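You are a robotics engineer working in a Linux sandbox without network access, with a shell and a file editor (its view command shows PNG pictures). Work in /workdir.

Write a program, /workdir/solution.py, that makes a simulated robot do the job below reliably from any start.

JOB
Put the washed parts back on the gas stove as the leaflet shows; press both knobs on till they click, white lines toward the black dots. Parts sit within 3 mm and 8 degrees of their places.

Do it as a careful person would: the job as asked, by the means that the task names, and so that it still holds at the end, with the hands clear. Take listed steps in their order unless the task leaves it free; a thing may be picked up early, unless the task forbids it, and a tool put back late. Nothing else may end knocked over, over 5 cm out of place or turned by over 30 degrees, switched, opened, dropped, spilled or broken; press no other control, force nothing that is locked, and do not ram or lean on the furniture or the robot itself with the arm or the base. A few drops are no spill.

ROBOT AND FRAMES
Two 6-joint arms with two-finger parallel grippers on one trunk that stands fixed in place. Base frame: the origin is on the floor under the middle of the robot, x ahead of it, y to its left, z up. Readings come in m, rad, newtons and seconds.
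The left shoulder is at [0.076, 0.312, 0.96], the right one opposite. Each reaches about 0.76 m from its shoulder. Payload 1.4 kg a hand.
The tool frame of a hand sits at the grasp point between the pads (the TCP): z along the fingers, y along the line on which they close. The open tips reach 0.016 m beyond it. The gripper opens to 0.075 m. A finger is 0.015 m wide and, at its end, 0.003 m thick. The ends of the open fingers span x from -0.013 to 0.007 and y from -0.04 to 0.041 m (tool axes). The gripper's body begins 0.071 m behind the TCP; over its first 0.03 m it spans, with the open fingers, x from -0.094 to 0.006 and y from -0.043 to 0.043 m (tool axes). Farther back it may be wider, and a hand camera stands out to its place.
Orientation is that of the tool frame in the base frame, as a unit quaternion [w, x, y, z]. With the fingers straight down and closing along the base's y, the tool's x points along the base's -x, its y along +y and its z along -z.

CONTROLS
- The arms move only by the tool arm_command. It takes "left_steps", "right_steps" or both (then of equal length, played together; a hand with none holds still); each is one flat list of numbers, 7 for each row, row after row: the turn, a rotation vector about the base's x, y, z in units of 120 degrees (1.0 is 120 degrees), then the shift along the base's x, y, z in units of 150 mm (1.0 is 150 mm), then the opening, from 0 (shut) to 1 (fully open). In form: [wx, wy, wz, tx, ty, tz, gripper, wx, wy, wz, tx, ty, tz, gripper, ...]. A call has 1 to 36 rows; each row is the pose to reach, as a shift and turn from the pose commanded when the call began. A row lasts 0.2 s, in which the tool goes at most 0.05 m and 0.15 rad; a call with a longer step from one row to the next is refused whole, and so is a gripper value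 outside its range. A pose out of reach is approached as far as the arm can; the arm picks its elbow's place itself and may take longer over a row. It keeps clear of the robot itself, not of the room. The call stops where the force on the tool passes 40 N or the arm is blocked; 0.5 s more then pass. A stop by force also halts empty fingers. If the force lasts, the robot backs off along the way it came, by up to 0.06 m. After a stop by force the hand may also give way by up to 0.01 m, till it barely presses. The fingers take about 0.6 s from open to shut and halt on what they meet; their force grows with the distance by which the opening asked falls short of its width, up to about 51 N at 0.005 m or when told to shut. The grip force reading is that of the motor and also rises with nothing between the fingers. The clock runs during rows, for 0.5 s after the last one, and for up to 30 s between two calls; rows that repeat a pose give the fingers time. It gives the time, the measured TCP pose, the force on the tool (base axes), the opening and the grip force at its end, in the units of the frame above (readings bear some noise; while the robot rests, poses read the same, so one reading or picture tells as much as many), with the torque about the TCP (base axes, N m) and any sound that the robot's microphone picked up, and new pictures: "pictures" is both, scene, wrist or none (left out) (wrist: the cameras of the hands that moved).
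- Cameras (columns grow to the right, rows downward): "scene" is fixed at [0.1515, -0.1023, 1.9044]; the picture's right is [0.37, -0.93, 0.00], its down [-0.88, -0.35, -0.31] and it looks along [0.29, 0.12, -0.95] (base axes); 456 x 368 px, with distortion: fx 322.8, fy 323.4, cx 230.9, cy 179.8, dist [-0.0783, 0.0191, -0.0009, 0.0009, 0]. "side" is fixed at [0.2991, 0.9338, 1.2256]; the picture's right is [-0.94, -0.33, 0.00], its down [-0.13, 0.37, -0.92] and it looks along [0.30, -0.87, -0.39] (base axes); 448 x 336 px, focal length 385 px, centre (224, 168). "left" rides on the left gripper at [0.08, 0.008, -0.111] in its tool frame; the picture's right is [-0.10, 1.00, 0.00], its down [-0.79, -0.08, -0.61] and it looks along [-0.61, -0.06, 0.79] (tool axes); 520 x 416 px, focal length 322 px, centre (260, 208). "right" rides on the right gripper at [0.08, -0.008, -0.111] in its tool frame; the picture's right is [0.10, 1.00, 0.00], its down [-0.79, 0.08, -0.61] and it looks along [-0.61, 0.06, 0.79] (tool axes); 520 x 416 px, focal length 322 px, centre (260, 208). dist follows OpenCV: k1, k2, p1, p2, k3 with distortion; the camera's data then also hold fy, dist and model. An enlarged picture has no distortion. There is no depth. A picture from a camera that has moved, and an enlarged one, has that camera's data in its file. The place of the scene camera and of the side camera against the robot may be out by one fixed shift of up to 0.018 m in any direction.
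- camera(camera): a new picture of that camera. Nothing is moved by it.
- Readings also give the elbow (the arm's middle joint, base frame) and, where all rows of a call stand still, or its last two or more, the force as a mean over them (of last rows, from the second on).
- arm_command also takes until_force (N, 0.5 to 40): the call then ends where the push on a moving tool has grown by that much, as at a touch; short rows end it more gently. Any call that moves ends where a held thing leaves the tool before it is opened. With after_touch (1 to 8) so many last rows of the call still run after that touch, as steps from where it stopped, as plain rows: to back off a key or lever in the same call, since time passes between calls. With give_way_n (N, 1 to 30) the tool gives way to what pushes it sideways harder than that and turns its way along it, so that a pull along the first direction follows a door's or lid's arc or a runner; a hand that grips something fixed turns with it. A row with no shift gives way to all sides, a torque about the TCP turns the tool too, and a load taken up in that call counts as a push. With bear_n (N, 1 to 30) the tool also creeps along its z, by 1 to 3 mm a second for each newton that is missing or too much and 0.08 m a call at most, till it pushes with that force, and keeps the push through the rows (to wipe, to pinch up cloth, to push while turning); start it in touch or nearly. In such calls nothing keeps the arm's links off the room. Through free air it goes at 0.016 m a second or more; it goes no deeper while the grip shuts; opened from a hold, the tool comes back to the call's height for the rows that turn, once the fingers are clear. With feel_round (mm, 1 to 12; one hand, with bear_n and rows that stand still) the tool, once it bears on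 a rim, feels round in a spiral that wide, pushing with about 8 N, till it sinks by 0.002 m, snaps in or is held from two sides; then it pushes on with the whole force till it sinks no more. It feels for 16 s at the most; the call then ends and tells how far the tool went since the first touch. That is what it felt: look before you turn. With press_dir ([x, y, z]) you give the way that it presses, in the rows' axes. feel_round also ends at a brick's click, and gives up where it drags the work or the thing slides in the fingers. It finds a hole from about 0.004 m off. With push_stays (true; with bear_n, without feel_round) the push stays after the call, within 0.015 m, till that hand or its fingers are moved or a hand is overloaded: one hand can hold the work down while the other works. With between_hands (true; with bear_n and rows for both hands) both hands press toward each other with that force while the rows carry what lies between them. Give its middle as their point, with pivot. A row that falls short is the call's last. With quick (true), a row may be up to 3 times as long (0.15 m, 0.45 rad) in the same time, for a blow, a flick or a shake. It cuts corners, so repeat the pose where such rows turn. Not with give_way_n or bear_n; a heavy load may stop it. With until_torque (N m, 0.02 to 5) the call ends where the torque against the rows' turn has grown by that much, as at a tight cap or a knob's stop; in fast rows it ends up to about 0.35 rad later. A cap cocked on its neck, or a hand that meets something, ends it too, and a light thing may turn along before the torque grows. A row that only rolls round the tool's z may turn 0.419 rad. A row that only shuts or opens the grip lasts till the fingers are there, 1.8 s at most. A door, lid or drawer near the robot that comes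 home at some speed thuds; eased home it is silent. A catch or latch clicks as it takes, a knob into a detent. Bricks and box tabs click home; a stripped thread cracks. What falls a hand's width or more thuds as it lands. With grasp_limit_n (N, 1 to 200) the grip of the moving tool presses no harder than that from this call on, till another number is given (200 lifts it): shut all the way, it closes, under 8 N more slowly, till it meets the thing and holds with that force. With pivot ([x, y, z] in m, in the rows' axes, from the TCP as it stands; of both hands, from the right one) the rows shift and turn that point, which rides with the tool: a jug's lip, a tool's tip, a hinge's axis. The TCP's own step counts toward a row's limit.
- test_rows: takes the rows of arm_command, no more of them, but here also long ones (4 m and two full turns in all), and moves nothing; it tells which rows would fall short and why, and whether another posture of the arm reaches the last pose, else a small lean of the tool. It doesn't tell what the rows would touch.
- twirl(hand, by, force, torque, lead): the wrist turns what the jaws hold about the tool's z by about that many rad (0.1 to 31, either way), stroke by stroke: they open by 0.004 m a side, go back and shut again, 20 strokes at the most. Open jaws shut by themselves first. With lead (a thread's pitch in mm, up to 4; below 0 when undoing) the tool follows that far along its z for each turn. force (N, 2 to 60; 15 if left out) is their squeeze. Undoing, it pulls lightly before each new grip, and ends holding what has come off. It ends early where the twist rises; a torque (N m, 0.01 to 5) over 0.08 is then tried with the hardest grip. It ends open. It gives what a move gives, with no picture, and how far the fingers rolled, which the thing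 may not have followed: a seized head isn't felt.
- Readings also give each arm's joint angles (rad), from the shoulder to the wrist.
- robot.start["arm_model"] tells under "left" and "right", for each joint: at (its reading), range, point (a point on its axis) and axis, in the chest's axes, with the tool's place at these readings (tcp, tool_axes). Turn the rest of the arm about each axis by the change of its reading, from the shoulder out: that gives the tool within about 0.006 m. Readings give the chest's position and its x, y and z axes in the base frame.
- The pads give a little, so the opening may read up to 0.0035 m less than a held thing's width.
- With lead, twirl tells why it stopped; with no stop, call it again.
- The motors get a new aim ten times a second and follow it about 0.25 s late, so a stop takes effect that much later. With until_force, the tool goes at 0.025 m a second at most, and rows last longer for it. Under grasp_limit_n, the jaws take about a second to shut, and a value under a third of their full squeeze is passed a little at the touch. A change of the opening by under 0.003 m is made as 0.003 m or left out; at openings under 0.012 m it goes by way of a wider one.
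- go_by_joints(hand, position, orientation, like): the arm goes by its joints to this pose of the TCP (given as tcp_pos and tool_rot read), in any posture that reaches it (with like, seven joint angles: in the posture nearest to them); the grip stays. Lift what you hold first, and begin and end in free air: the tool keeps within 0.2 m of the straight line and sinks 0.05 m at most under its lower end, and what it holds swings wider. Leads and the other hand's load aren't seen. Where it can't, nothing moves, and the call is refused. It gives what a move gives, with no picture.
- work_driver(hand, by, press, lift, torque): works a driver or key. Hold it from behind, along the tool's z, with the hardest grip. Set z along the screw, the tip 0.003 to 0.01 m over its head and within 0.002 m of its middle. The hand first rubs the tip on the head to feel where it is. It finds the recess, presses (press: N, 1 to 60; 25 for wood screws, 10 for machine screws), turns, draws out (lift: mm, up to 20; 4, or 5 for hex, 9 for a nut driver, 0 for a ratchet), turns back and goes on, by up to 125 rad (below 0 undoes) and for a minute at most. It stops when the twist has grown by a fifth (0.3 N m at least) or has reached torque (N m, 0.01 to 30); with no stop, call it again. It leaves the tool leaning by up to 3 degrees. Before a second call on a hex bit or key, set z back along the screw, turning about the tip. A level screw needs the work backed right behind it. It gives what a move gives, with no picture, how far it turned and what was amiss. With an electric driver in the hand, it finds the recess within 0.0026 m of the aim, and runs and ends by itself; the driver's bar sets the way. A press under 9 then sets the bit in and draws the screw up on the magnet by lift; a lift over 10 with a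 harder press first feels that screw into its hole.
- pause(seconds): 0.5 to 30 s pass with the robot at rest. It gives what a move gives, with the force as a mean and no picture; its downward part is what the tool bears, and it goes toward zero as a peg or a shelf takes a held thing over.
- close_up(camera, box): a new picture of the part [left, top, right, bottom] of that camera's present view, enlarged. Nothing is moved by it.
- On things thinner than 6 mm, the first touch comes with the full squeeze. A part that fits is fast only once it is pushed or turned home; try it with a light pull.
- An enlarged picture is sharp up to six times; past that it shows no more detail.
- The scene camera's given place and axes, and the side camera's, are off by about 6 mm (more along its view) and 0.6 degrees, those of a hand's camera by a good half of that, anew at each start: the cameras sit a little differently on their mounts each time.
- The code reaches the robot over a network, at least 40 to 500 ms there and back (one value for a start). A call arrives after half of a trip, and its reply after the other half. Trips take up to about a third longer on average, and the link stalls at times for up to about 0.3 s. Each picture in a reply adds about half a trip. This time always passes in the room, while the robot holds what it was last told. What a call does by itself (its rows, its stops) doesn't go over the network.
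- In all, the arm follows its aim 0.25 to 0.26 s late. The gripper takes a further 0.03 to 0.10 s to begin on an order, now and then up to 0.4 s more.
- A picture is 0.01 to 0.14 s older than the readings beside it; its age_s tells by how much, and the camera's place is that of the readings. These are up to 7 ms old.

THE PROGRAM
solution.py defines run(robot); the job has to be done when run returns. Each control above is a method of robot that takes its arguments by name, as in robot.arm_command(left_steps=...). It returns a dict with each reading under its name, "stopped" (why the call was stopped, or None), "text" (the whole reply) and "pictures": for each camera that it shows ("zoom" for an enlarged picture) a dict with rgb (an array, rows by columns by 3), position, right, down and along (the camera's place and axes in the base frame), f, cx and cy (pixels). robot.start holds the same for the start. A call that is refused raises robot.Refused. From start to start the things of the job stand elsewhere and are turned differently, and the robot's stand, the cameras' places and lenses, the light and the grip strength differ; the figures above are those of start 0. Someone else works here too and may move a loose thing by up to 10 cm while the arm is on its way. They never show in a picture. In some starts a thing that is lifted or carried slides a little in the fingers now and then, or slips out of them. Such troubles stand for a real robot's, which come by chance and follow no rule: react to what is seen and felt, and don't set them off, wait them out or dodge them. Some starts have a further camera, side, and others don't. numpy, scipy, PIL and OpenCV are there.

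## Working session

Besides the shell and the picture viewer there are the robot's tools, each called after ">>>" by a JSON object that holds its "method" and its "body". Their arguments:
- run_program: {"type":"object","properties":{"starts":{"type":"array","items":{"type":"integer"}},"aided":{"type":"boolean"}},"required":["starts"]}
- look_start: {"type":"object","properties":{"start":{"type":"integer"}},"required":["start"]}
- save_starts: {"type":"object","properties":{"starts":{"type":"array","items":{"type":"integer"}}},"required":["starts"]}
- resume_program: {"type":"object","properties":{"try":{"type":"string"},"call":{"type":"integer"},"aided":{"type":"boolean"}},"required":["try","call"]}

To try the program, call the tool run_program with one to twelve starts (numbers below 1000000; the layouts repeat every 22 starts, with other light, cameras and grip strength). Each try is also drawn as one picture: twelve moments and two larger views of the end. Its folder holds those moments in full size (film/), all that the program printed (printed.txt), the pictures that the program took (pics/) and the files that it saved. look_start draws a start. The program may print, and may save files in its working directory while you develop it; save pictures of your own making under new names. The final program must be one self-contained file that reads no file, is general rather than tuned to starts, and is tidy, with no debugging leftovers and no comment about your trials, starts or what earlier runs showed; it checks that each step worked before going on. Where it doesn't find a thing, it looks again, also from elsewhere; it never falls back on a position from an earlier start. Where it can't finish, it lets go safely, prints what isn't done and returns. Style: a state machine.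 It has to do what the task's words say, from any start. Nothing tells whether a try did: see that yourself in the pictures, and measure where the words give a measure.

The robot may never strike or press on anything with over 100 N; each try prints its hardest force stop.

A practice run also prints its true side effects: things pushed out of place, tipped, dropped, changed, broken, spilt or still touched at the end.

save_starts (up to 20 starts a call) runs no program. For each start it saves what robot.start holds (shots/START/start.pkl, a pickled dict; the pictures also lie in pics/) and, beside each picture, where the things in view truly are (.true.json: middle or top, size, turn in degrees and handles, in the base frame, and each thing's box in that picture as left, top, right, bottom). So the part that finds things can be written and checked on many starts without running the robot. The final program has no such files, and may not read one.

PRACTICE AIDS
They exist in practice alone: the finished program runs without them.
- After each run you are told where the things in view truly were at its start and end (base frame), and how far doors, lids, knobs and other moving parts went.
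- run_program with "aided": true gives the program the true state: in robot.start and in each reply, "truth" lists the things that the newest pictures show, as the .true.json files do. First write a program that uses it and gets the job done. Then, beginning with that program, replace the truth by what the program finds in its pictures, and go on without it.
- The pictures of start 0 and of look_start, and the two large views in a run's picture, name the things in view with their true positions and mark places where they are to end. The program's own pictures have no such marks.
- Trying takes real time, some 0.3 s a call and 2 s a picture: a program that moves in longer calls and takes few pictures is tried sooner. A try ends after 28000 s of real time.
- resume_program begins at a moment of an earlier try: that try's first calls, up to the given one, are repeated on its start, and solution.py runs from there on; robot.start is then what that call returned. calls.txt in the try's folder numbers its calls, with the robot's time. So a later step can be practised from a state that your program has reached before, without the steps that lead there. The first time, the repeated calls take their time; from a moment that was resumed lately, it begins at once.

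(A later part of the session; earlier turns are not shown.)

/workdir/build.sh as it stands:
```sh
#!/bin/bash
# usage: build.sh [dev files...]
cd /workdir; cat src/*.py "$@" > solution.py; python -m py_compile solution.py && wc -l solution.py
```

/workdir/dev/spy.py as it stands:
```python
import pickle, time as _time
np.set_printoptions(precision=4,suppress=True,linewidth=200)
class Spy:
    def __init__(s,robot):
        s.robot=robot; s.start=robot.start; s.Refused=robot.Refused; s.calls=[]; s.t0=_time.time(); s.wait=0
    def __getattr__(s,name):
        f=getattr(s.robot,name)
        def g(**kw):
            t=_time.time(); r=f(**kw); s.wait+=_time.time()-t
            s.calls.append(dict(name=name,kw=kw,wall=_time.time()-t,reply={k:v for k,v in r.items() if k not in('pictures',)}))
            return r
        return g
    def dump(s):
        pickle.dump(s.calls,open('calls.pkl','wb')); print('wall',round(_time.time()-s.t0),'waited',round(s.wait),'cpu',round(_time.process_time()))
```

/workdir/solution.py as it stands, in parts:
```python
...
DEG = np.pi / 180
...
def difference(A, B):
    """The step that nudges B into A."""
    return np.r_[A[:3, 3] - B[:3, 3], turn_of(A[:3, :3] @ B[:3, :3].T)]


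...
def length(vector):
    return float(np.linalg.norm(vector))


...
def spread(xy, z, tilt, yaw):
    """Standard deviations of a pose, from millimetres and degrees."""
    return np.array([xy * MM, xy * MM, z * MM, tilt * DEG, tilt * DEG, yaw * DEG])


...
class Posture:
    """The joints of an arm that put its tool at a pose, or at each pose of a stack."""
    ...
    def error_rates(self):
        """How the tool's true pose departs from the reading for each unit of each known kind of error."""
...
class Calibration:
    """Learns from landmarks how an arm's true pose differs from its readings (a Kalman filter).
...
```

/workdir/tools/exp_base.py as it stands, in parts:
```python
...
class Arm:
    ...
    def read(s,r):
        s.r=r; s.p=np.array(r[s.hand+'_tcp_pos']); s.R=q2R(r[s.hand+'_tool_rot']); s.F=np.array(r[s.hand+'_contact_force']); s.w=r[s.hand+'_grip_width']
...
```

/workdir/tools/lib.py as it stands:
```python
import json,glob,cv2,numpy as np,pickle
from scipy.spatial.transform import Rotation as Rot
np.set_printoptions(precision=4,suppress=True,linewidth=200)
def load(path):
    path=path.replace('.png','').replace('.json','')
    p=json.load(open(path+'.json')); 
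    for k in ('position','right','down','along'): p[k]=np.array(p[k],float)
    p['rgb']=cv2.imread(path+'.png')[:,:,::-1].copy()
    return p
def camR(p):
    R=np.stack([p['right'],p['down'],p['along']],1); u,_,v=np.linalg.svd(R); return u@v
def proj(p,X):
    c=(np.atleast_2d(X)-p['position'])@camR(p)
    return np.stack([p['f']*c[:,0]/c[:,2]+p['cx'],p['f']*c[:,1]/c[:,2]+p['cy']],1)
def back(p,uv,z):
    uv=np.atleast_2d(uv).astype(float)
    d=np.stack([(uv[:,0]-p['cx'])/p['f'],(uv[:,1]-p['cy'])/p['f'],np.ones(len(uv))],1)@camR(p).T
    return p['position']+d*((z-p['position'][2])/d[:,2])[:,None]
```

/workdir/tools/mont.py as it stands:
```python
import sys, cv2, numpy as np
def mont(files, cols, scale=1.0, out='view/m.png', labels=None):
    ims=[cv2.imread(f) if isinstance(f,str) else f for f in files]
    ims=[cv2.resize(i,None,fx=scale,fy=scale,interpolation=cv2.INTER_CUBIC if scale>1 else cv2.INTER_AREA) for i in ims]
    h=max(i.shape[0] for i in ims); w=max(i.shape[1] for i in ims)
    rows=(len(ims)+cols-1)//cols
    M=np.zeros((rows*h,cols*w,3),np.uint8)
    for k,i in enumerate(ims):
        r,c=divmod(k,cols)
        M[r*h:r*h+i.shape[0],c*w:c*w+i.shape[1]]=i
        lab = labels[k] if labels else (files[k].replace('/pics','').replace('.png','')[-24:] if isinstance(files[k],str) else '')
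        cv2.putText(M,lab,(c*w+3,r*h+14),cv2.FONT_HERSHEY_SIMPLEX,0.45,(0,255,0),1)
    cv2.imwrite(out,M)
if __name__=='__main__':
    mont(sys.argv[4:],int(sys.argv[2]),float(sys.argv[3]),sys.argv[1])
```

>>> {"method": "run_program", "body": {"starts": [1,2,4,5,7,9,10,11,12,13,14,21], "aided": true}}

```text
start 1: the program ran to its end; ended at 67 s after 40 calls; force stops 0; side effects: none; picture: runs/011_start1/film.png
truly, at the start (base frame, m): large burner body middle [0.552, 0.381, 0.771], turned 0.0 degrees; large burner crown middle [0.432, -0.251, 0.76], turned -126.0 degrees; large burner cap middle [0.465, 0.285, 0.759], turned -90.0 degrees; pan support middle [0.695, 0.372, 0.775], turned 102.0 degrees; small burner body middle [0.548, -0.291, 0.771], turned 0.0 degrees; small burner crown middle [0.476, 0.481, 0.748], turned 140.0 degrees; small burner cap middle [0.448, -0.46, 0.749], turned -147.0 degrees; pan support middle [0.659, -0.338, 0.781], turned -90.0 degrees; gas knob middle [0.54, 0.273, 0.764], turned -20.0 degrees; gas knob middle [0.522, -0.452, 0.76], turned 165.0 degrees; stove parts board middle [0.576, -0.337, 0.75], turned -90.0 degrees; burner parts board middle [0.58, 0.335, 0.75], turned -90.0 degrees
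truly, at the end (base frame, m): large burner body middle [0.552, 0.381, 0.771], turned 0.0 degrees; large burner crown middle [0.432, -0.251, 0.76], turned -126.0 degrees; large burner cap middle [0.465, 0.285, 0.759], turned -90.0 degrees; pan support middle [0.695, 0.372, 0.775], turned 102.0 degrees; small burner body middle [0.548, -0.291, 0.771], turned 0.0 degrees; small burner crown middle [0.476, 0.481, 0.748], turned 140.0 degrees; small burner cap middle [0.448, -0.46, 0.749], turned -147.0 degrees; pan support middle [0.659, -0.338, 0.781], turned -90.0 degrees; gas knob middle [0.54, 0.273, 0.764], turned -20.0 degrees; gas knob middle [0.522, -0.452, 0.76], turned 165.0 degrees
mount True [ 0.4 -2.2 -4.9  0.2 -0.  -0.4]
mount True [ 3.  -1.1 -0.5 -0.   0.   0.2]
stove 0.6438461468634428 [0.6314 0.004  0.8378] 10 10
left stove 0.76 doubt 51.7 [  2.5 -12.1 -15.1  -1.8  -3.8   1.9]
left stove 0.7 doubt 5.3 [-2.3  0.3 -0.7 -0.3  0.   0.2]
left stove 0.7 doubt 4.0 [-1.3  2.7  0.6  0.1 -0.2  0.3]
right stove 0.76 doubt 51.9 [-11.9  -0.4 -31.4   2.    1.1  -1.5]
right stove 0.73 doubt 5.0 [ 0.2 -1.5 -1.5  0.1  0.1 -0.2]
right stove 0.75 doubt 3.8 [ 1.9 -3.2  0.9  0.1 -0.1 -0.4]
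wall 119 waited 113 cpu 7

start 2: the program ran to its end; ended at 83 s after 42 calls; force stops 0; side effects: none; picture: runs/011_start2/film.png
truly, at the start (base frame, m): large burner body middle [0.547, 0.239, 0.771], turned 0.0 degrees; large burner crown middle [0.4, -0.489, 0.756], turned -179.0 degrees; large burner cap middle [0.461, 0.143, 0.759], turned -90.0 degrees; pan support middle [0.715, 0.258, 0.775], turned -60.0 degrees; small burner body middle [0.552, -0.439, 0.771], turned 0.0 degrees; small burner crown middle [0.414, 0.296, 0.757], turned 30.0 degrees; small burner cap middle [0.407, -0.566, 0.755], turned -66.0 degrees; pan support middle [0.726, -0.513, 0.775], turned 119.0 degrees; gas knob middle [0.536, 0.131, 0.764], turned -20.0 degrees; gas knob middle [0.512, -0.601, 0.759], turned -20.0 degrees; burner parts board middle [0.576, 0.193, 0.75], turned -90.0 degrees; stove parts board middle [0.58, -0.485, 0.75], turned -90.0 degrees
truly, at the end (base frame, m): large burner body middle [0.547, 0.239, 0.771], turned 0.0 degrees; large burner crown middle [0.4, -0.489, 0.756], turned -179.0 degrees; large burner cap middle [0.461, 0.143, 0.759], turned -90.0 degrees; pan support middle [0.715, 0.258, 0.775], turned -60.0 degrees; small burner body middle [0.552, -0.439, 0.771], turned 0.0 degrees; small burner crown middle [0.414, 0.296, 0.757], turned 30.0 degrees; small burner cap middle [0.407, -0.566, 0.755], turned -66.0 degrees; pan support middle [0.726, -0.513, 0.775], turned 119.0 degrees; gas knob middle [0.536, 0.131, 0.764], turned -20.0 degrees; gas knob middle [0.512, -0.601, 0.759], turned -20.0 degrees
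truly, parts that move: brown carton left bottom flap turns from 90 (shut) to 0 (open) degrees: 0 at the start, 0 to 0 on the way, 0 at the end; brown carton front bottom flap turns from 90 (shut) to 0 (open) degrees: 0 at the start, 0 to 0 on the way, 0 at the end; brown carton left wall turns from 90 (shut) to 0 (open) degrees: 2 at the start, 2 to 2 on the way, 2 at the end; brown carton back bottom flap turns from 90 (shut) to 0 (open) degrees: 0 at the start, 0 to 0 on the way, 0 at the end; brown carton right bottom flap turns from 90 (shut) to 0 (open) degrees: -0 at the start, -0 to -0 on the way, -0 at the end
mount True [ 2.5  2.3 -3.6 -0.3  0.1 -0.2]
mount True [-0.6 -0.8  1.   0.1 -0.3  0.2]
stove 0.7131666674873652 [ 0.6207 -0.1609  0.83  ] 12 10
left stove 0.76 doubt 54.4 [ -3.5   5.3 -22.5  -1.3   0.8  -0. ]
left stove 0.73 doubt 4.7 [-0.1  0.1 -0.  -0.1  0.1  0.1]
left stove 0.75 doubt 3.7 [ 2.1  1.9  1.6 -0.2 -0.3  0.2]
right stove 0.71 doubt 50.2 [ 10.7   5.8 -15.1   1.4  -1.8  -3.8]
right stove 0.72 doubt 5.2 [-3.4  0.3 -0.9  0.2  0.1 -0.2]
right stove 0.71 doubt 4.1 [ 1.2 -1.1  1.1  0.2 -0.2 -0.2]
wall 155 waited 151 cpu 5

start 4: the program ran to its end; ended at 74 s after 39 calls; force stops 0; side effects: none; picture: runs/011_start4/film.png
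truly, at the start (base frame, m): large burner body middle [0.52, 0.355, 0.759], turned -98.0 degrees; large burner crown middle [0.41, -0.326, 0.756], turned -93.0 degrees; large burner cap middle [0.458, 0.189, 0.759], turned 112.0 degrees; pan support middle [0.714, 0.266, 0.775], turned -46.0 degrees; small burner body middle [0.552, -0.388, 0.771], turned 0.0 degrees; small burner crown middle [0.415, 0.376, 0.748], turned 0.0 degrees; small burner cap middle [0.654, -0.357, 0.759], turned -141.0 degrees; pan support middle [0.675, -0.499, 0.775], turned -176.0 degrees; gas knob middle [0.534, 0.165, 0.764], turned -19.0 degrees; gas knob middle [0.443, -0.407, 0.764], turned 116.0 degrees; stove parts board middle [0.58, -0.435, 0.75], turned -90.0 degrees
truly, at the end (base frame, m): large burner body middle [0.52, 0.355, 0.759], turned -98.0 degrees; large burner crown middle [0.41, -0.326, 0.756], turned -93.0 degrees; large burner cap middle [0.458, 0.189, 0.759], turned 112.0 degrees; pan support middle [0.714, 0.266, 0.775], turned -46.0 degrees; small burner body middle [0.552, -0.389, 0.771], turned 0.0 degrees; small burner crown middle [0.415, 0.376, 0.748], turned 0.0 degrees; small burner cap middle [0.654, -0.357, 0.759], turned -141.0 degrees; pan support middle [0.675, -0.56, 0.775], turned -176.0 degrees; gas knob middle [0.534, 0.165, 0.764], turned -19.0 degrees; gas knob middle [0.443, -0.407, 0.764], turned 116.0 degrees
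mount True [-0.8  0.1  2.6 -0.1  0.2 -0.1]
mount True [-3.9 -2.8 -3.3 -0.3  0.1  0.2]
stove 0.6158653729508183 [ 0.6196 -0.1167  0.8204] 9 10
left stove 0.76 doubt 53.3 [ -6.6  23.3 -27.7  -0.4   4.    0.3]
left stove 0.68 doubt 4.3 [ 0.3  0.5 -1.6 -0.   0.2 -0. ]
left stove 0.63 doubt 3.4 [ 3.2  3.   0.2  0.1 -0.   0.3]
right stove 0.76 doubt 50.7 [  5.1  14.1 -14.5  -0.2  -0.1  -1.7]
right stove 0.73 doubt 5.4 [-0.6  1.2  0.2  0.1 -0.2 -0.1]
right stove 0.72 doubt 3.9 [ 1.  -1.9  1.8  0.2 -0.4 -0.4]
wall 140 waited 135 cpu 6

start 5: the program ran to its end; ended at 71 s after 41 calls; force stops 0; side effects: none; picture: runs/011_start5/film.png
truly, at the start (base frame, m): large burner body middle [0.481, 0.254, 0.771], turned -60.0 degrees; large burner crown middle [0.399, -0.337, 0.756], turned 152.0 degrees; large burner cap middle [0.463, 0.153, 0.759], turned 83.0 degrees; pan support middle [0.71, 0.257, 0.775], turned -24.0 degrees; small burner body middle [0.544, -0.391, 0.771], turned -5.0 degrees; small burner crown middle [0.38, 0.273, 0.748], turned 34.0 degrees; small burner cap middle [0.397, -0.545, 0.75], turned 115.0 degrees; pan support middle [0.739, -0.471, 0.775], turned -176.0 degrees; gas knob middle [0.533, 0.167, 0.764], turned -17.0 degrees; gas knob middle [0.696, -0.334, 0.76], turned -7.0 degrees; gas stove middle [0.6, -0.1, 0.784], turned -90.0 degrees; stove parts board middle [0.568, -0.439, 0.75], turned -95.0 degrees; burner parts board middle [0.57, 0.231, 0.75], turned -87.0 degrees
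truly, at the end (base frame, m): large burner body middle [0.481, 0.254, 0.771], turned -60.0 degrees; large burner crown middle [0.399, -0.337, 0.756], turned 152.0 degrees; large burner cap middle [0.463, 0.153, 0.759], turned 83.0 degrees; pan support middle [0.71, 0.257, 0.775], turned -24.0 degrees; small burner body middle [0.544, -0.391, 0.771], turned -5.0 degrees; small burner crown middle [0.38, 0.273, 0.748], turned 34.0 degrees; small burner cap middle [0.397, -0.545, 0.75], turned 115.0 degrees; pan support middle [0.739, -0.471, 0.775], turned -176.0 degrees; gas knob middle [0.533, 0.167, 0.764], turned -17.0 degrees; gas knob middle [0.696, -0.334, 0.76], turned -7.0 degrees
truly, parts that move: brown carton left bottom flap turns from 90 (shut) to 0 (open) degrees: 0 at the start, 0 to 0 on the way, 0 at the end; brown carton front bottom flap turns from 90 (shut) to 0 (open) degrees: 0 at the start, 0 to 0 on the way, 0 at the end; brown carton back bottom flap turns from 90 (shut) to 0 (open) degrees: 0 at the start, 0 to 0 on the way, 0 at the end; brown carton right bottom flap turns from 90 (shut) to 0 (open) degrees: -0 at the start, -0 to -0 on the way, -0 at the end
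mount True [-1.9  0.7  3.   0.  -0.   0.1]
mount True [ 0.6 -0.2  0.6  0.2  0.   0.2]
stove 0.6902009016273852 [ 0.6288 -0.096   0.83  ] 11 10
left stove 0.66 doubt 53.2 [-18.8  -7.4 -30.2  -0.1   1.7  -2.3]
left stove 0.61 doubt 5.1 [ 3.1 -1.6  1.5 -0.3 -0.2 -0. ]
left stove 0.71 doubt 3.5 [ 2.4  4.1 -0.9  0.1  0.1  0.5]
right stove 0.72 doubt 50.9 [-11.8   0.9 -23.6   2.1   1.3   0.1]
right stove 0.72 doubt 5.0 [ 0.2 -1.1 -2.3  0.1  0.2 -0.1]
right stove 0.71 doubt 3.7 [ 1.6 -3.   1.1  0.1 -0.2 -0.3]
wall 107 waited 101 cpu 6

start 7: the program ran to its end; ended at 68 s after 38 calls; force stops 0; side effects: none; picture: runs/011_start7/film.png
truly, at the start (base frame, m): large burner body middle [0.516, 0.391, 0.771], turned 174.0 degrees; large burner crown middle [0.402, -0.307, 0.756], turned -129.0 degrees; large burner cap middle [0.451, 0.277, 0.759], turned -141.0 degrees; pan support middle [0.733, 0.332, 0.775], turned -84.0 degrees; small burner body middle [0.552, -0.338, 0.771], turned 0.0 degrees; small burner crown middle [0.412, 0.384, 0.756], turned -45.0 degrees; small burner cap middle [0.402, -0.194, 0.747], turned -3.0 degrees; pan support middle [0.704, -0.461, 0.775], turned 73.0 degrees; gas knob middle [0.539, 0.256, 0.764], turned 124.0 degrees; gas knob middle [0.496, -0.531, 0.752], turned -33.0 degrees; burner parts board middle [0.58, 0.285, 0.75], turned -90.0 degrees; stove parts board middle [0.58, -0.385, 0.75], turned -90.0 degrees; gas stove middle [0.6, -0.05, 0.784], turned -90.0 degrees
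truly, at the end (base frame, m): large burner body middle [0.516, 0.391, 0.771], turned 174.0 degrees; large burner crown middle [0.402, -0.307, 0.756], turned -129.0 degrees; large burner cap middle [0.451, 0.277, 0.759], turned -141.0 degrees; pan support middle [0.733, 0.332, 0.775], turned -84.0 degrees; small burner body middle [0.552, -0.338, 0.771], turned 0.0 degrees; small burner crown middle [0.412, 0.384, 0.756], turned -45.0 degrees; small burner cap middle [0.402, -0.194, 0.747], turned -3.0 degrees; pan support middle [0.704, -0.461, 0.775], turned 73.0 degrees; gas knob middle [0.539, 0.256, 0.764], turned 124.0 degrees; gas knob middle [0.496, -0.531, 0.752], turned -33.0 degrees
mount True [-3.1 -2.4  3.  -0.   0.6  0. ]
mount True [-4.1 -1.8  4.3  0.4  0.1  0.1]
stove 0.6759002653608671 [ 0.6221 -0.0555  0.81  ] 8 10
left stove 0.75 doubt 52.5 [ -8.3   0.8 -11.6   2.6  -0.4  -4. ]
left stove 0.72 doubt 5.0 [ 2.1 -1.6  2.8 -0.2 -0.3  0.1]
left stove 0.74 doubt 3.3 [ 2.   3.4  1.5  0.1 -0.2  0.5]
right stove 0.71 doubt 51.3 [ 0.1  6.2 -4.2  0.4 -0.  -0.7]
right stove 0.7 doubt 5.0 [-0.7  1.2 -0.1  0.3 -0.1 -0. ]
right stove 0.76 doubt 3.6 [ 0.7 -0.8  1.   0.2 -0.2 -0.3]
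wall 122 waited 118 cpu 6

start 9: the program ran to its end; ended at 67 s after 38 calls; force stops 0; side effects: none; picture: runs/011_start9/film.png
truly, at the start (base frame, m): large burner body middle [0.592, 0.362, 0.759], turned 5.0 degrees; large burner crown middle [0.529, -0.592, 0.748], turned 13.0 degrees; large burner cap middle [0.458, 0.175, 0.759], turned -82.0 degrees; pan support middle [0.687, 0.22, 0.775], turned 178.0 degrees; small burner body middle [0.552, -0.388, 0.771], turned 0.0 degrees; small burner crown middle [0.418, 0.34, 0.755], turned 17.0 degrees; small burner cap middle [0.424, -0.526, 0.759], turned -146.0 degrees; pan support middle [0.735, -0.482, 0.775], turned 140.0 degrees; gas knob middle [0.538, 0.183, 0.764], turned 132.0 degrees; gas knob middle [0.44, -0.414, 0.764], turned 133.0 degrees; stove parts board middle [0.58, -0.435, 0.75], turned -90.0 degrees; burner parts board middle [0.565, 0.24, 0.75], turned -82.0 degrees
truly, at the end (base frame, m): large burner body middle [0.592, 0.362, 0.759], turned 5.0 degrees; large burner crown middle [0.529, -0.592, 0.748], turned 13.0 degrees; large burner cap middle [0.458, 0.175, 0.759], turned -82.0 degrees; pan support middle [0.687, 0.22, 0.775], turned 178.0 degrees; small burner body middle [0.552, -0.388, 0.771], turned 0.0 degrees; small burner crown middle [0.418, 0.34, 0.755], turned 17.0 degrees; small burner cap middle [0.424, -0.526, 0.759], turned -146.0 degrees; pan support middle [0.735, -0.482, 0.775], turned 140.0 degrees; gas knob middle [0.538, 0.183, 0.764], turned 132.0 degrees; gas knob middle [0.44, -0.414, 0.764], turned 133.0 degrees
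mount True [-0.3 -0.1  2.8 -0.2  0.6  0.1]
mount True [ 0.5 -1.2  3.9 -0.   0.1  0.4]
stove 0.6969043098111508 [ 0.6155 -0.1088  0.8247] 8 10
left stove 0.64 doubt 53.0 [ -2.6  -2.1 -17.5  -3.3   1.8  -0.9]
left stove 0.59 doubt 4.7 [ 1.5  0.5 -1.3 -0.1  0.  -0. ]
left stove 0.67 doubt 3.5 [3.3 4.7 0.8 0.1 0.1 0.5]
right stove 0.69 doubt 50.7 [  3.6   5.7 -24.6   0.1   1.6  -1.3]
right stove 0.68 doubt 5.3 [ 0.2 -0.6  0.6  0.  -0.1 -0.1]
right stove 0.74 doubt 3.8 [ 1.4 -0.4  1.   0.2 -0.4 -0.2]
wall 101 waited 96 cpu 6

start 10: the program ran to its end; ended at 73 s after 40 calls; force stops 0; side effects: none; picture: runs/011_start10/film.png
truly, at the start (base frame, m): large burner body middle [0.552, 0.282, 0.771], turned 0.0 degrees; large burner crown middle [0.43, -0.381, 0.76], turned 179.0 degrees; large burner cap middle [0.46, 0.214, 0.759], turned 123.0 degrees; pan support middle [0.74, 0.249, 0.775], turned 152.0 degrees; small burner body middle [0.552, -0.388, 0.771], turned 0.0 degrees; small burner crown middle [0.404, 0.103, 0.748], turned 93.0 degrees; small burner cap middle [0.634, -0.35, 0.759], turned 4.0 degrees; pan support middle [0.675, -0.51, 0.775], turned -88.0 degrees; gas knob middle [0.54, 0.173, 0.764], turned -20.0 degrees; gas knob middle [0.424, -0.551, 0.759], turned -50.0 degrees; stove parts board middle [0.58, -0.435, 0.75], turned -90.0 degrees
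truly, at the end (base frame, m): large burner body middle [0.552, 0.282, 0.771], turned 0.0 degrees; large burner crown middle [0.43, -0.381, 0.76], turned 179.0 degrees; large burner cap middle [0.46, 0.214, 0.759], turned 123.0 degrees; pan support middle [0.74, 0.249, 0.775], turned 152.0 degrees; small burner body middle [0.552, -0.388, 0.771], turned 0.0 degrees; small burner crown middle [0.404, 0.103, 0.748], turned 93.0 degrees; small burner cap middle [0.634, -0.35, 0.759], turned 4.0 degrees; pan support middle [0.675, -0.51, 0.775], turned -88.0 degrees; gas knob middle [0.54, 0.173, 0.764], turned -20.0 degrees; gas knob middle [0.424, -0.551, 0.759], turned -50.0 degrees
mount True [ 3.2  1.6 -2.1 -0.3  0.3  0.1]
mount True [-3.2 -0.8  3.1 -0.2  0.3  0.3]
stove 0.7047902785463735 [ 0.6103 -0.1091  0.8213] 10 10
left stove 0.63 doubt 52.8 [  9.6  15.1 -18.7  -2.8   2.8   5.5]
left stove 0.57 doubt 4.2 [-1.4  1.7 -2.   0.2  0.3  0.1]
left stove 0.67 doubt 3.7 [ 3.9  1.9  1.5 -0.3 -0.   0.4]
right stove 0.76 doubt 50.6 [  9.2   8.5 -19.7  -2.   -0.2   1.3]
right stove 0.73 doubt 5.4 [ 0.2  1.8  2.2  0.2 -0.3 -0.1]
right stove 0.79 doubt 3.7 [ 1.4 -1.1  1.4  0.2 -0.5 -0.4]
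wall 126 waited 120 cpu 7

start 11: the program ran to its end; ended at 70 s after 39 calls; force stops 0; side effects: none; picture: runs/011_start11/film.png
truly, at the start (base frame, m): large burner body middle [0.495, 0.39, 0.759], turned -141.0 degrees; large burner crown middle [0.593, -0.58, 0.748], turned 140.0 degrees; large burner cap middle [0.464, 0.191, 0.759], turned -90.0 degrees; pan support middle [0.726, 0.305, 0.775], turned 146.0 degrees; small burner body middle [0.552, -0.389, 0.771], turned 0.0 degrees; small burner crown middle [0.427, 0.268, 0.76], turned 155.0 degrees; small burner cap middle [0.404, -0.454, 0.753], turned -4.0 degrees; pan support middle [0.663, -0.435, 0.781], turned -90.0 degrees; gas knob middle [0.539, 0.179, 0.764], turned -20.0 degrees; gas knob middle [0.42, -0.211, 0.752], turned 106.0 degrees; stove parts board middle [0.58, -0.435, 0.75], turned -90.0 degrees; burner parts board middle [0.579, 0.241, 0.75], turned -90.0 degrees
truly, at the end (base frame, m): large burner body middle [0.495, 0.39, 0.759], turned -141.0 degrees; large burner crown middle [0.593, -0.58, 0.748], turned 140.0 degrees; large burner cap middle [0.464, 0.191, 0.759], turned -90.0 degrees; pan support middle [0.726, 0.305, 0.775], turned 146.0 degrees; small burner body middle [0.552, -0.389, 0.771], turned 0.0 degrees; small burner crown middle [0.427, 0.268, 0.76], turned 155.0 degrees; small burner cap middle [0.404, -0.454, 0.753], turned -4.0 degrees; pan support middle [0.663, -0.435, 0.781], turned -90.0 degrees; gas knob middle [0.539, 0.179, 0.764], turned -20.0 degrees; gas knob middle [0.4, -0.271, 0.752], turned 106.0 degrees
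truly, parts that move: brown carton left bottom flap turns from 90 (shut) to 0 (open) degrees: 0 at the start, 0 to 0 on the way, 0 at the end; brown carton front bottom flap turns from 90 (shut) to 0 (open) degrees: 0 at the start, 0 to 0 on the way, 0 at the end; brown carton back bottom flap turns from 90 (shut) to 0 (open) degrees: 0 at the start, 0 to 0 on the way, 0 at the end; brown carton right bottom flap turns from 90 (shut) to 0 (open) degrees: -0 at the start, -0 to -0 on the way, -0 at the end
mount True [-4.6 -1.2  5.2  0.1  0.3 -0.2]
mount True [-2.   5.3  2.6 -0.3  0.6  0.5]
stove 0.6452525615547245 [ 0.6104 -0.0852  0.8174] 9 10
left stove 0.81 doubt 52.6 [  6.9 -21.1  -9.8  -0.1  -0.6  -0.7]
left stove 0.71 doubt 5.1 [ 2.  -1.1  2.2 -0.2 -0.1  0.2]
left stove 0.73 doubt 3.6 [ 2.2  1.9  1.  -0.1 -0.2  0.3]
right stove 0.72 doubt 50.9 [  3.8 -16.1 -22.6  -0.9   2.4   0.5]
right stove 0.73 doubt 4.8 [-0.6  0.8  1.  -0.  -0.1 -0. ]
right stove 0.67 doubt 3.5 [ 2.3 -2.6  1.1  0.1 -0.3 -0.4]
wall 135 waited 130 cpu 6

start 12: the program ran to its end; ended at 94 s after 41 calls; force stops 0; side effects: none; picture: runs/011_start12/film.png
truly, at the start (base frame, m): large burner body middle [0.458, 0.373, 0.76], turned -88.0 degrees; large burner crown middle [0.401, -0.161, 0.748], turned 52.0 degrees; large burner cap middle [0.462, 0.19, 0.759], turned -92.0 degrees; pan support middle [0.624, 0.316, 0.776], turned 7.0 degrees; small burner body middle [0.552, -0.388, 0.771], turned 0.0 degrees; small burner crown middle [0.419, 0.032, 0.748], turned -3.0 degrees; small burner cap middle [0.45, -0.554, 0.752], turned 172.0 degrees; pan support middle [0.703, -0.501, 0.775], turned -179.0 degrees; gas knob middle [0.536, 0.175, 0.764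], turned -22.0 degrees; gas knob middle [0.415, -0.306, 0.752], turned -71.0 degrees; stove parts board middle [0.58, -0.435, 0.75], turned -90.0 degrees
truly, at the end (base frame, m): large burner body middle [0.458, 0.373, 0.76], turned -88.0 degrees; large burner crown middle [0.401, -0.161, 0.748], turned 52.0 degrees; large burner cap middle [0.462, 0.19, 0.759], turned -92.0 degrees; pan support middle [0.624, 0.316, 0.776], turned 7.0 degrees; small burner body middle [0.552, -0.388, 0.771], turned 0.0 degrees; small burner crown middle [0.419, 0.032, 0.748], turned -3.0 degrees; small burner cap middle [0.45, -0.554, 0.752], turned 172.0 degrees; pan support middle [0.703, -0.501, 0.775], turned -179.0 degrees; gas knob middle [0.536, 0.175, 0.764], turned -22.0 degrees; gas knob middle [0.415, -0.306, 0.752], turned -71.0 degrees
mount True [-0.6  4.   2.  -0.2  0.2 -0.3]
mount True [5.9 2.5 0.3 0.1 0.7 0.1]
stove 0.6791656464377409 [ 0.6188 -0.1022  0.8244] 11 10
left stove 0.83 doubt 53.0 [ -1.8   6.7 -27.5   0.6   2.    0.8]
left stove 0.68 doubt 4.7 [ 1.1  0.   0.8 -0.2  0.1  0.1]
left stove 0.73 doubt 3.5 [ 2.1  2.   0.7 -0.  -0.2  0.3]
right stove 0.64 doubt 50.8 [ 4.4 11.  -7.   0.5 -3.3  2.9]
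right stove 0.65 doubt 5.3 [ 0.4  4.7  1.2  0.4 -0.2  0.1]
right stove 0.69 doubt 3.7 [ 0.3 -0.9  0.6  0.1  0.1 -0.3]
wall 153 waited 148 cpu 6

start 13: the program ran to its end; ended at 74 s after 42 calls; force stops 0; side effects: none; picture: runs/011_start13/film.png
truly, at the start (base frame, m): large burner body middle [0.554, 0.456, 0.759], turned 110.0 degrees; large burner crown middle [0.4, -0.179, 0.748], turned 149.0 degrees; large burner cap middle [0.461, 0.278, 0.759], turned -91.0 degrees; pan support middle [0.722, 0.35, 0.775], turned -41.0 degrees; small burner body middle [0.562, -0.326, 0.771], turned 4.0 degrees; small burner crown middle [0.435, 0.439, 0.757], turned -116.0 degrees; small burner cap middle [0.49, -0.486, 0.747], turned -11.0 degrees; pan support middle [0.745, -0.38, 0.775], turned -41.0 degrees; gas knob middle [0.532, 0.291, 0.764], turned -56.0 degrees; gas knob middle [0.483, -0.406, 0.764], turned 15.0 degrees; stove parts board middle [0.58, -0.335, 0.75], turned -90.0 degrees; burner parts board middle [0.577, 0.325, 0.75], turned -91.0 degrees
truly, at the end (base frame, m): large burner body middle [0.554, 0.456, 0.759], turned 110.0 degrees; large burner crown middle [0.4, -0.179, 0.748], turned 149.0 degrees; large burner cap middle [0.461, 0.278, 0.759], turned -91.0 degrees; pan support middle [0.722, 0.35, 0.775], turned -41.0 degrees; small burner body middle [0.562, -0.326, 0.771], turned 4.0 degrees; small burner crown middle [0.435, 0.439, 0.757], turned -116.0 degrees; small burner cap middle [0.49, -0.486, 0.747], turned -11.0 degrees; pan support middle [0.745, -0.38, 0.775], turned -41.0 degrees; gas knob middle [0.532, 0.291, 0.764], turned -56.0 degrees; gas knob middle [0.483, -0.406, 0.764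], turned 15.0 degrees
mount True [ 1.9  1.4 -6.5 -0.1 -0.  -0.3]
mount True [ 0.4  0.9 -2.3  0.4  0.1 -0.1]
stove 0.6574750175280417 [ 0.6132 -0.0025  0.8272] 12 10
left stove 0.66 doubt 51.7 [  5.8   4.5 -25.4   0.5   0.7   1.4]
left stove 0.65 doubt 5.0 [ 0.6 -0.2  1.8 -0.2 -0.2  0.1]
left stove 0.66 doubt 3.6 [ 2.2  2.5  1.3 -0.1 -0.3  0.5]
right stove 0.73 doubt 51.6 [  2.7  10.8 -19.1   1.2   0.    1.9]
right stove 0.69 doubt 5.1 [-0.3  1.8 -1.1  0.3  0.   0.2]
right stove 0.73 doubt 3.5 [ 2.4 -2.8  0.7  0.  -0.1 -0.4]
wall 114 waited 109 cpu 6

start 14: the program ran to its end; ended at 75 s after 40 calls; force stops 0; side effects: none; picture: runs/011_start14/film.png
truly, at the start (base frame, m): large burner body middle [0.432, 0.433, 0.76], turned 148.0 degrees; large burner crown middle [0.559, -0.471, 0.76], turned 91.0 degrees; large burner cap middle [0.465, 0.235, 0.759], turned -90.0 degrees; pan support middle [0.663, 0.285, 0.781], turned -90.0 degrees; small burner body middle [0.552, -0.339, 0.771], turned 0.0 degrees; small burner crown middle [0.601, 0.426, 0.748], turned 66.0 degrees; small burner cap middle [0.402, -0.448, 0.75], turned -125.0 degrees; pan support middle [0.747, -0.429, 0.775], turned -22.0 degrees; gas knob middle [0.553, 0.255, 0.764], turned 22.0 degrees; gas knob middle [0.453, -0.524, 0.752], turned 78.0 degrees; stove parts board middle [0.58, -0.385, 0.75], turned -90.0 degrees; burner parts board middle [0.58, 0.285, 0.75], turned -90.0 degrees
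truly, at the end (base frame, m): large burner body middle [0.432, 0.433, 0.76], turned 148.0 degrees; large burner crown middle [0.559, -0.471, 0.76], turned 91.0 degrees; large burner cap middle [0.465, 0.235, 0.759], turned -90.0 degrees; pan support middle [0.663, 0.285, 0.781], turned -90.0 degrees; small burner body middle [0.552, -0.339, 0.771], turned 0.0 degrees; small burner crown middle [0.601, 0.426, 0.748], turned 66.0 degrees; small burner cap middle [0.402, -0.448, 0.75], turned -125.0 degrees; pan support middle [0.747, -0.429, 0.775], turned -22.0 degrees; gas knob middle [0.553, 0.255, 0.764], turned 22.0 degrees; gas knob middle [0.453, -0.524, 0.752], turned 78.0 degrees
mount True [-6.4 -1.   4.1 -0.1 -0.1  0.1]
mount True [ 1.9 -0.3  0.   0.  -0.   0.2]
stove 0.6716306221261272 [ 0.6188 -0.0522  0.8286] 10 10
left stove 0.73 doubt 52.2 [  6.    9.8 -26.7   1.    0.4   3.4]
left stove 0.64 doubt 4.8 [-2.7 -0.3  1.   0.1  0.   0.1]
left stove 0.68 doubt 3.7 [ 2.6  0.9  2.2 -0.3 -0.4  0.5]
right stove 0.73 doubt 51.1 [  1.    3.7 -23.    1.5   1.   -1.1]
right stove 0.72 doubt 5.0 [ 0.5  0.7 -0.9  0.3 -0.1 -0.1]
right stove 0.77 doubt 3.7 [ 1.5 -1.3  1.1  0.2 -0.2 -0.2]
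wall 140 waited 135 cpu 6

start 21: the program ran to its end; ended at 79 s after 41 calls; force stops 0; side effects: none; picture: runs/011_start21/film.png
truly, at the start (base frame, m): large burner body middle [0.425, 0.335, 0.759], turned -77.0 degrees; large burner crown middle [0.409, -0.437, 0.76], turned 133.0 degrees; large burner cap middle [0.476, 0.146, 0.759], turned -86.0 degrees; pan support middle [0.669, 0.21, 0.781], turned -86.0 degrees; small burner body middle [0.55, -0.504, 0.771], turned -120.0 degrees; small burner crown middle [0.629, 0.33, 0.754], turned -177.0 degrees; small burner cap middle [0.415, -0.345, 0.747], turned -6.0 degrees; pan support middle [0.701, -0.517, 0.775], turned 61.0 degrees; gas knob middle [0.563, 0.159, 0.764], turned -56.0 degrees; gas knob middle [0.468, -0.607, 0.752], turned 57.0 degrees; stove parts board middle [0.563, -0.483, 0.75], turned -94.0 degrees
truly, at the end (base frame, m): large burner body middle [0.425, 0.335, 0.759], turned -77.0 degrees; large burner crown middle [0.409, -0.437, 0.76], turned 133.0 degrees; large burner cap middle [0.476, 0.146, 0.759], turned -86.0 degrees; pan support middle [0.669, 0.21, 0.781], turned -86.0 degrees; small burner body middle [0.55, -0.504, 0.771], turned -120.0 degrees; small burner crown middle [0.629, 0.33, 0.754], turned -177.0 degrees; small burner cap middle [0.415, -0.345, 0.747], turned -6.0 degrees; pan support middle [0.701, -0.517, 0.775], turned 61.0 degrees; gas knob middle [0.563, 0.159, 0.764], turned -56.0 degrees; gas knob middle [0.468, -0.607, 0.752], turned 57.0 degrees
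mount True [-1.1 -1.   3.5  0.2  0.  -0. ]
mount True [-3.  -0.2  6.5 -0.  -0.   0.2]
stove 0.708739710763258 [ 0.6195 -0.1569  0.8083] 11 10
left stove 0.76 doubt 54.2 [ -6.7  13.6 -20.5   2.3   2.4  -0.8]
left stove 0.73 doubt 4.5 [ 0.1  0.2  0.2 -0.   0.2  0.2]
left stove 0.7 doubt 3.4 [ 3.7  3.7 -0.   0.2 -0.2  0.4]
right stove 0.74 doubt 50.4 [-2.3  6.8 -7.9  2.3  3.3 -1.7]
right stove 0.73 doubt 4.9 [-2.   0.6 -1.9  0.1  0.2 -0.2]
right stove 0.69 doubt 3.6 [ 1.1 -2.7 -0.8 -0.1 -0.  -0.1]
wall 113 waited 108 cpu 6
```

```bash
cd /workdir
cat > /tmp/t5.py <<'E'
exec(open('/workdir/tools/dev.py').read())
out=pickle.load(open('/tmp/err.pkl','rb')); print(out[0].keys(),len(out))
D=[]
for st in (0,8,12,2):
    LOG=pickle.load(open(f'runs/008_start{st}/log.pkl','rb'))
    for hand in ('left','right'):
        O=[o for o in out if o['st']==st and o['hand']==hand]
        if len(O)<6: continue
        Lh=[l for l in LOG if l['hand']==hand]; base=np.array([0.06,0.3 if hand=='left' else -0.3,0.96]); rows=[]
        for o in O:
            k=int(np.argmin([length(np.array(l[hand+'_tcp_pos'])-o['T'][:3,3]) for l in Lh])); l=Lh[k]
            p=Posture(base,o['T']); R=p.error_rates(); J=R[:,[14,0,1,2,3,4]]
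            tau=J.T@np.r_[l.get(hand+'_mean force',l[hand+'_contact_force']),l[hand+'_moment']]
            ang=lambda l:np.delete(np.array(l[hand+'_joint angles']),2)*[-1 if hand=='left' else 1,1,1,1,1 if hand=='left' else -1,-1 if hand=='left' else 1]
            rows.append((R,J,tau,ang(l)-ang(Lh[k-1]),difference(o['C']@o['T'],o['T'])))
        D.append((base,rows))
for name,fn in (('none',lambda tau,dq:0*tau),('dir',lambda tau,dq:np.clip(dq/0.01,-1,1)),('tau',lambda tau,dq:tau),('tanh',lambda tau,dq:np.tanh(tau/np.array([.5,.5,.5,.1,.1,.05])))):
    res=[];ps=[]
    for base,rows in D:
        sg=np.r_[np.sqrt(np.diag(Calibration(base).doubt))[:21],np.full(6,0.5*DEG)]
        M=np.array([np.c_[R[:,:21],J*fn(tau,dq)] for R,J,tau,dq,y in rows]); Y=np.array([r[4] for r in rows]); W=np.tile(1/spread(.5,.5,.12,.12),(len(Y),1)); w=W.copy()
        for it in range(6):
            A=(M*w[...,None]).reshape(-1,len(sg)); x=np.linalg.solve(A.T@A+np.diag(sg**-2),A.T@(Y*w).ravel()); r=Y-M@x
            w=W/np.sqrt(1+(np.linalg.norm(r*W,axis=1,keepdims=True)/6)**2)
        res.append(r/spread(1,1,1,1)); ps.append(x[21:]/DEG)
    res=np.vstack(res); print(name,(np.median(abs(res),0)*1.48).round(2),np.percentile(abs(res),90,axis=0).round(2))
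    if name!='none': print(np.array(ps).round(2))
print(np.array([np.r_[r[2],r[3]/DEG] for r in D[0][1]]).round(2))
E
python /tmp/t5.py
```

```text
dict_keys(['st', 'hand', 'T', 'C', 'q', 'F', 'mount']) 70
none [0.5  0.96 0.27 0.05 0.07 0.15] [0.82 1.37 0.52 0.11 0.12 0.24]
dir [0.32 0.67 0.27 0.04 0.09 0.08] [0.49 0.91 0.5  0.08 0.11 0.13]
[[-0.11  0.01  0.02  0.   -0.08 -0.09]
 [-0.05 -0.02  0.01  0.   -0.07 -0.1 ]
 [-0.09 -0.    0.02 -0.   -0.11 -0.07]
 [-0.12  0.    0.02  0.   -0.04 -0.08]
 [-0.08  0.01  0.02  0.03 -0.02 -0.1 ]
 [-0.11 -0.02 -0.03  0.01 -0.03 -0.06]
 [-0.08 -0.05 -0.03  0.03 -0.05 -0.08]]
tau [0.43 0.8  0.24 0.06 0.06 0.13] [0.62 0.97 0.45 0.12 0.12 0.21]
[[ 0.49  0.12 -0.13  0.04 -0.24  0.9 ]
 [ 0.16 -0.    0.01 -0.07  0.12  0.54]
 [ 0.22 -0.03  0.01 -0.04 -0.07  0.34]
 [ 0.38  0.    0.02 -0.06 -0.28  0.71]
 [ 0.3   0.03 -0.11  0.06 -0.08  0.58]
 [ 0.23 -0.05  0.05 -0.04  0.07  0.45]
 [ 0.26  0.11 -0.12  0.08 -0.08  0.33]]
tanh [0.38 0.65 0.26 0.07 0.07 0.13] [0.66 0.88 0.49 0.13 0.11 0.21]
[[ 0.41  0.06 -0.07 -0.02 -0.17  0.24]
 [ 0.09  0.    0.   -0.06  0.07  0.1 ]
 [ 0.15 -0.04  0.06 -0.09 -0.03  0.06]
 [ 0.34 -0.    0.03 -0.05 -0.05  0.23]
 [ 0.18 -0.1  -0.16 -0.04 -0.03  0.13]
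 [ 0.22  0.02 -0.06  0.1  -0.01  0.13]
 [ 0.21  0.07 -0.13  0.05 -0.03  0.07]]
[[  0.1    1.25   2.35   1.91   0.02   0.13 -48.3   28.88 -35.35  -8.48   2.01 -27.56]
 [  0.19   1.47   2.66   2.44   0.04   0.04  -1.89  11.4  -11.8   -6.02   0.17   2.46]
 [ -0.06  -0.96  -0.57  -0.06   0.     0.04   2.01  -4.47  16.9  -19.25  15.24 -23.2 ]
 [ -0.63   0.77   1.75   1.43  -0.18  -0.2    2.58  -1.03   1.55  -0.92 -34.84  57.93]
 [ -0.02   1.17   2.56   2.23  -0.03   0.05  -5.39   7.79  -7.68  13.18  17.7  -30.02]
 [ -0.01   0.28   1.66   1.47   0.01  -0.04   6.47   1.03   8.08 -35.29  -3.5    4.41]
 [ -0.5    1.32   2.8    2.4   -0.15  -0.35 -12.95  -2.01  -8.59  28.71 -15.99  34.32]
 [  0.15   1.08   2.54   2.09   0.     0.26   3.78  -6.93   9.74   5.73  32.77 -79.7 ]
 [ -0.42   0.94   2.36   1.76  -0.19  -0.18  11.52   4.93   4.35 -35.01 -31.8   62.11]
 [  0.08   0.98   2.14   2.1    0.     0.09  -8.02   0.97 -24.87  42.4   20.   -24.81]]
```

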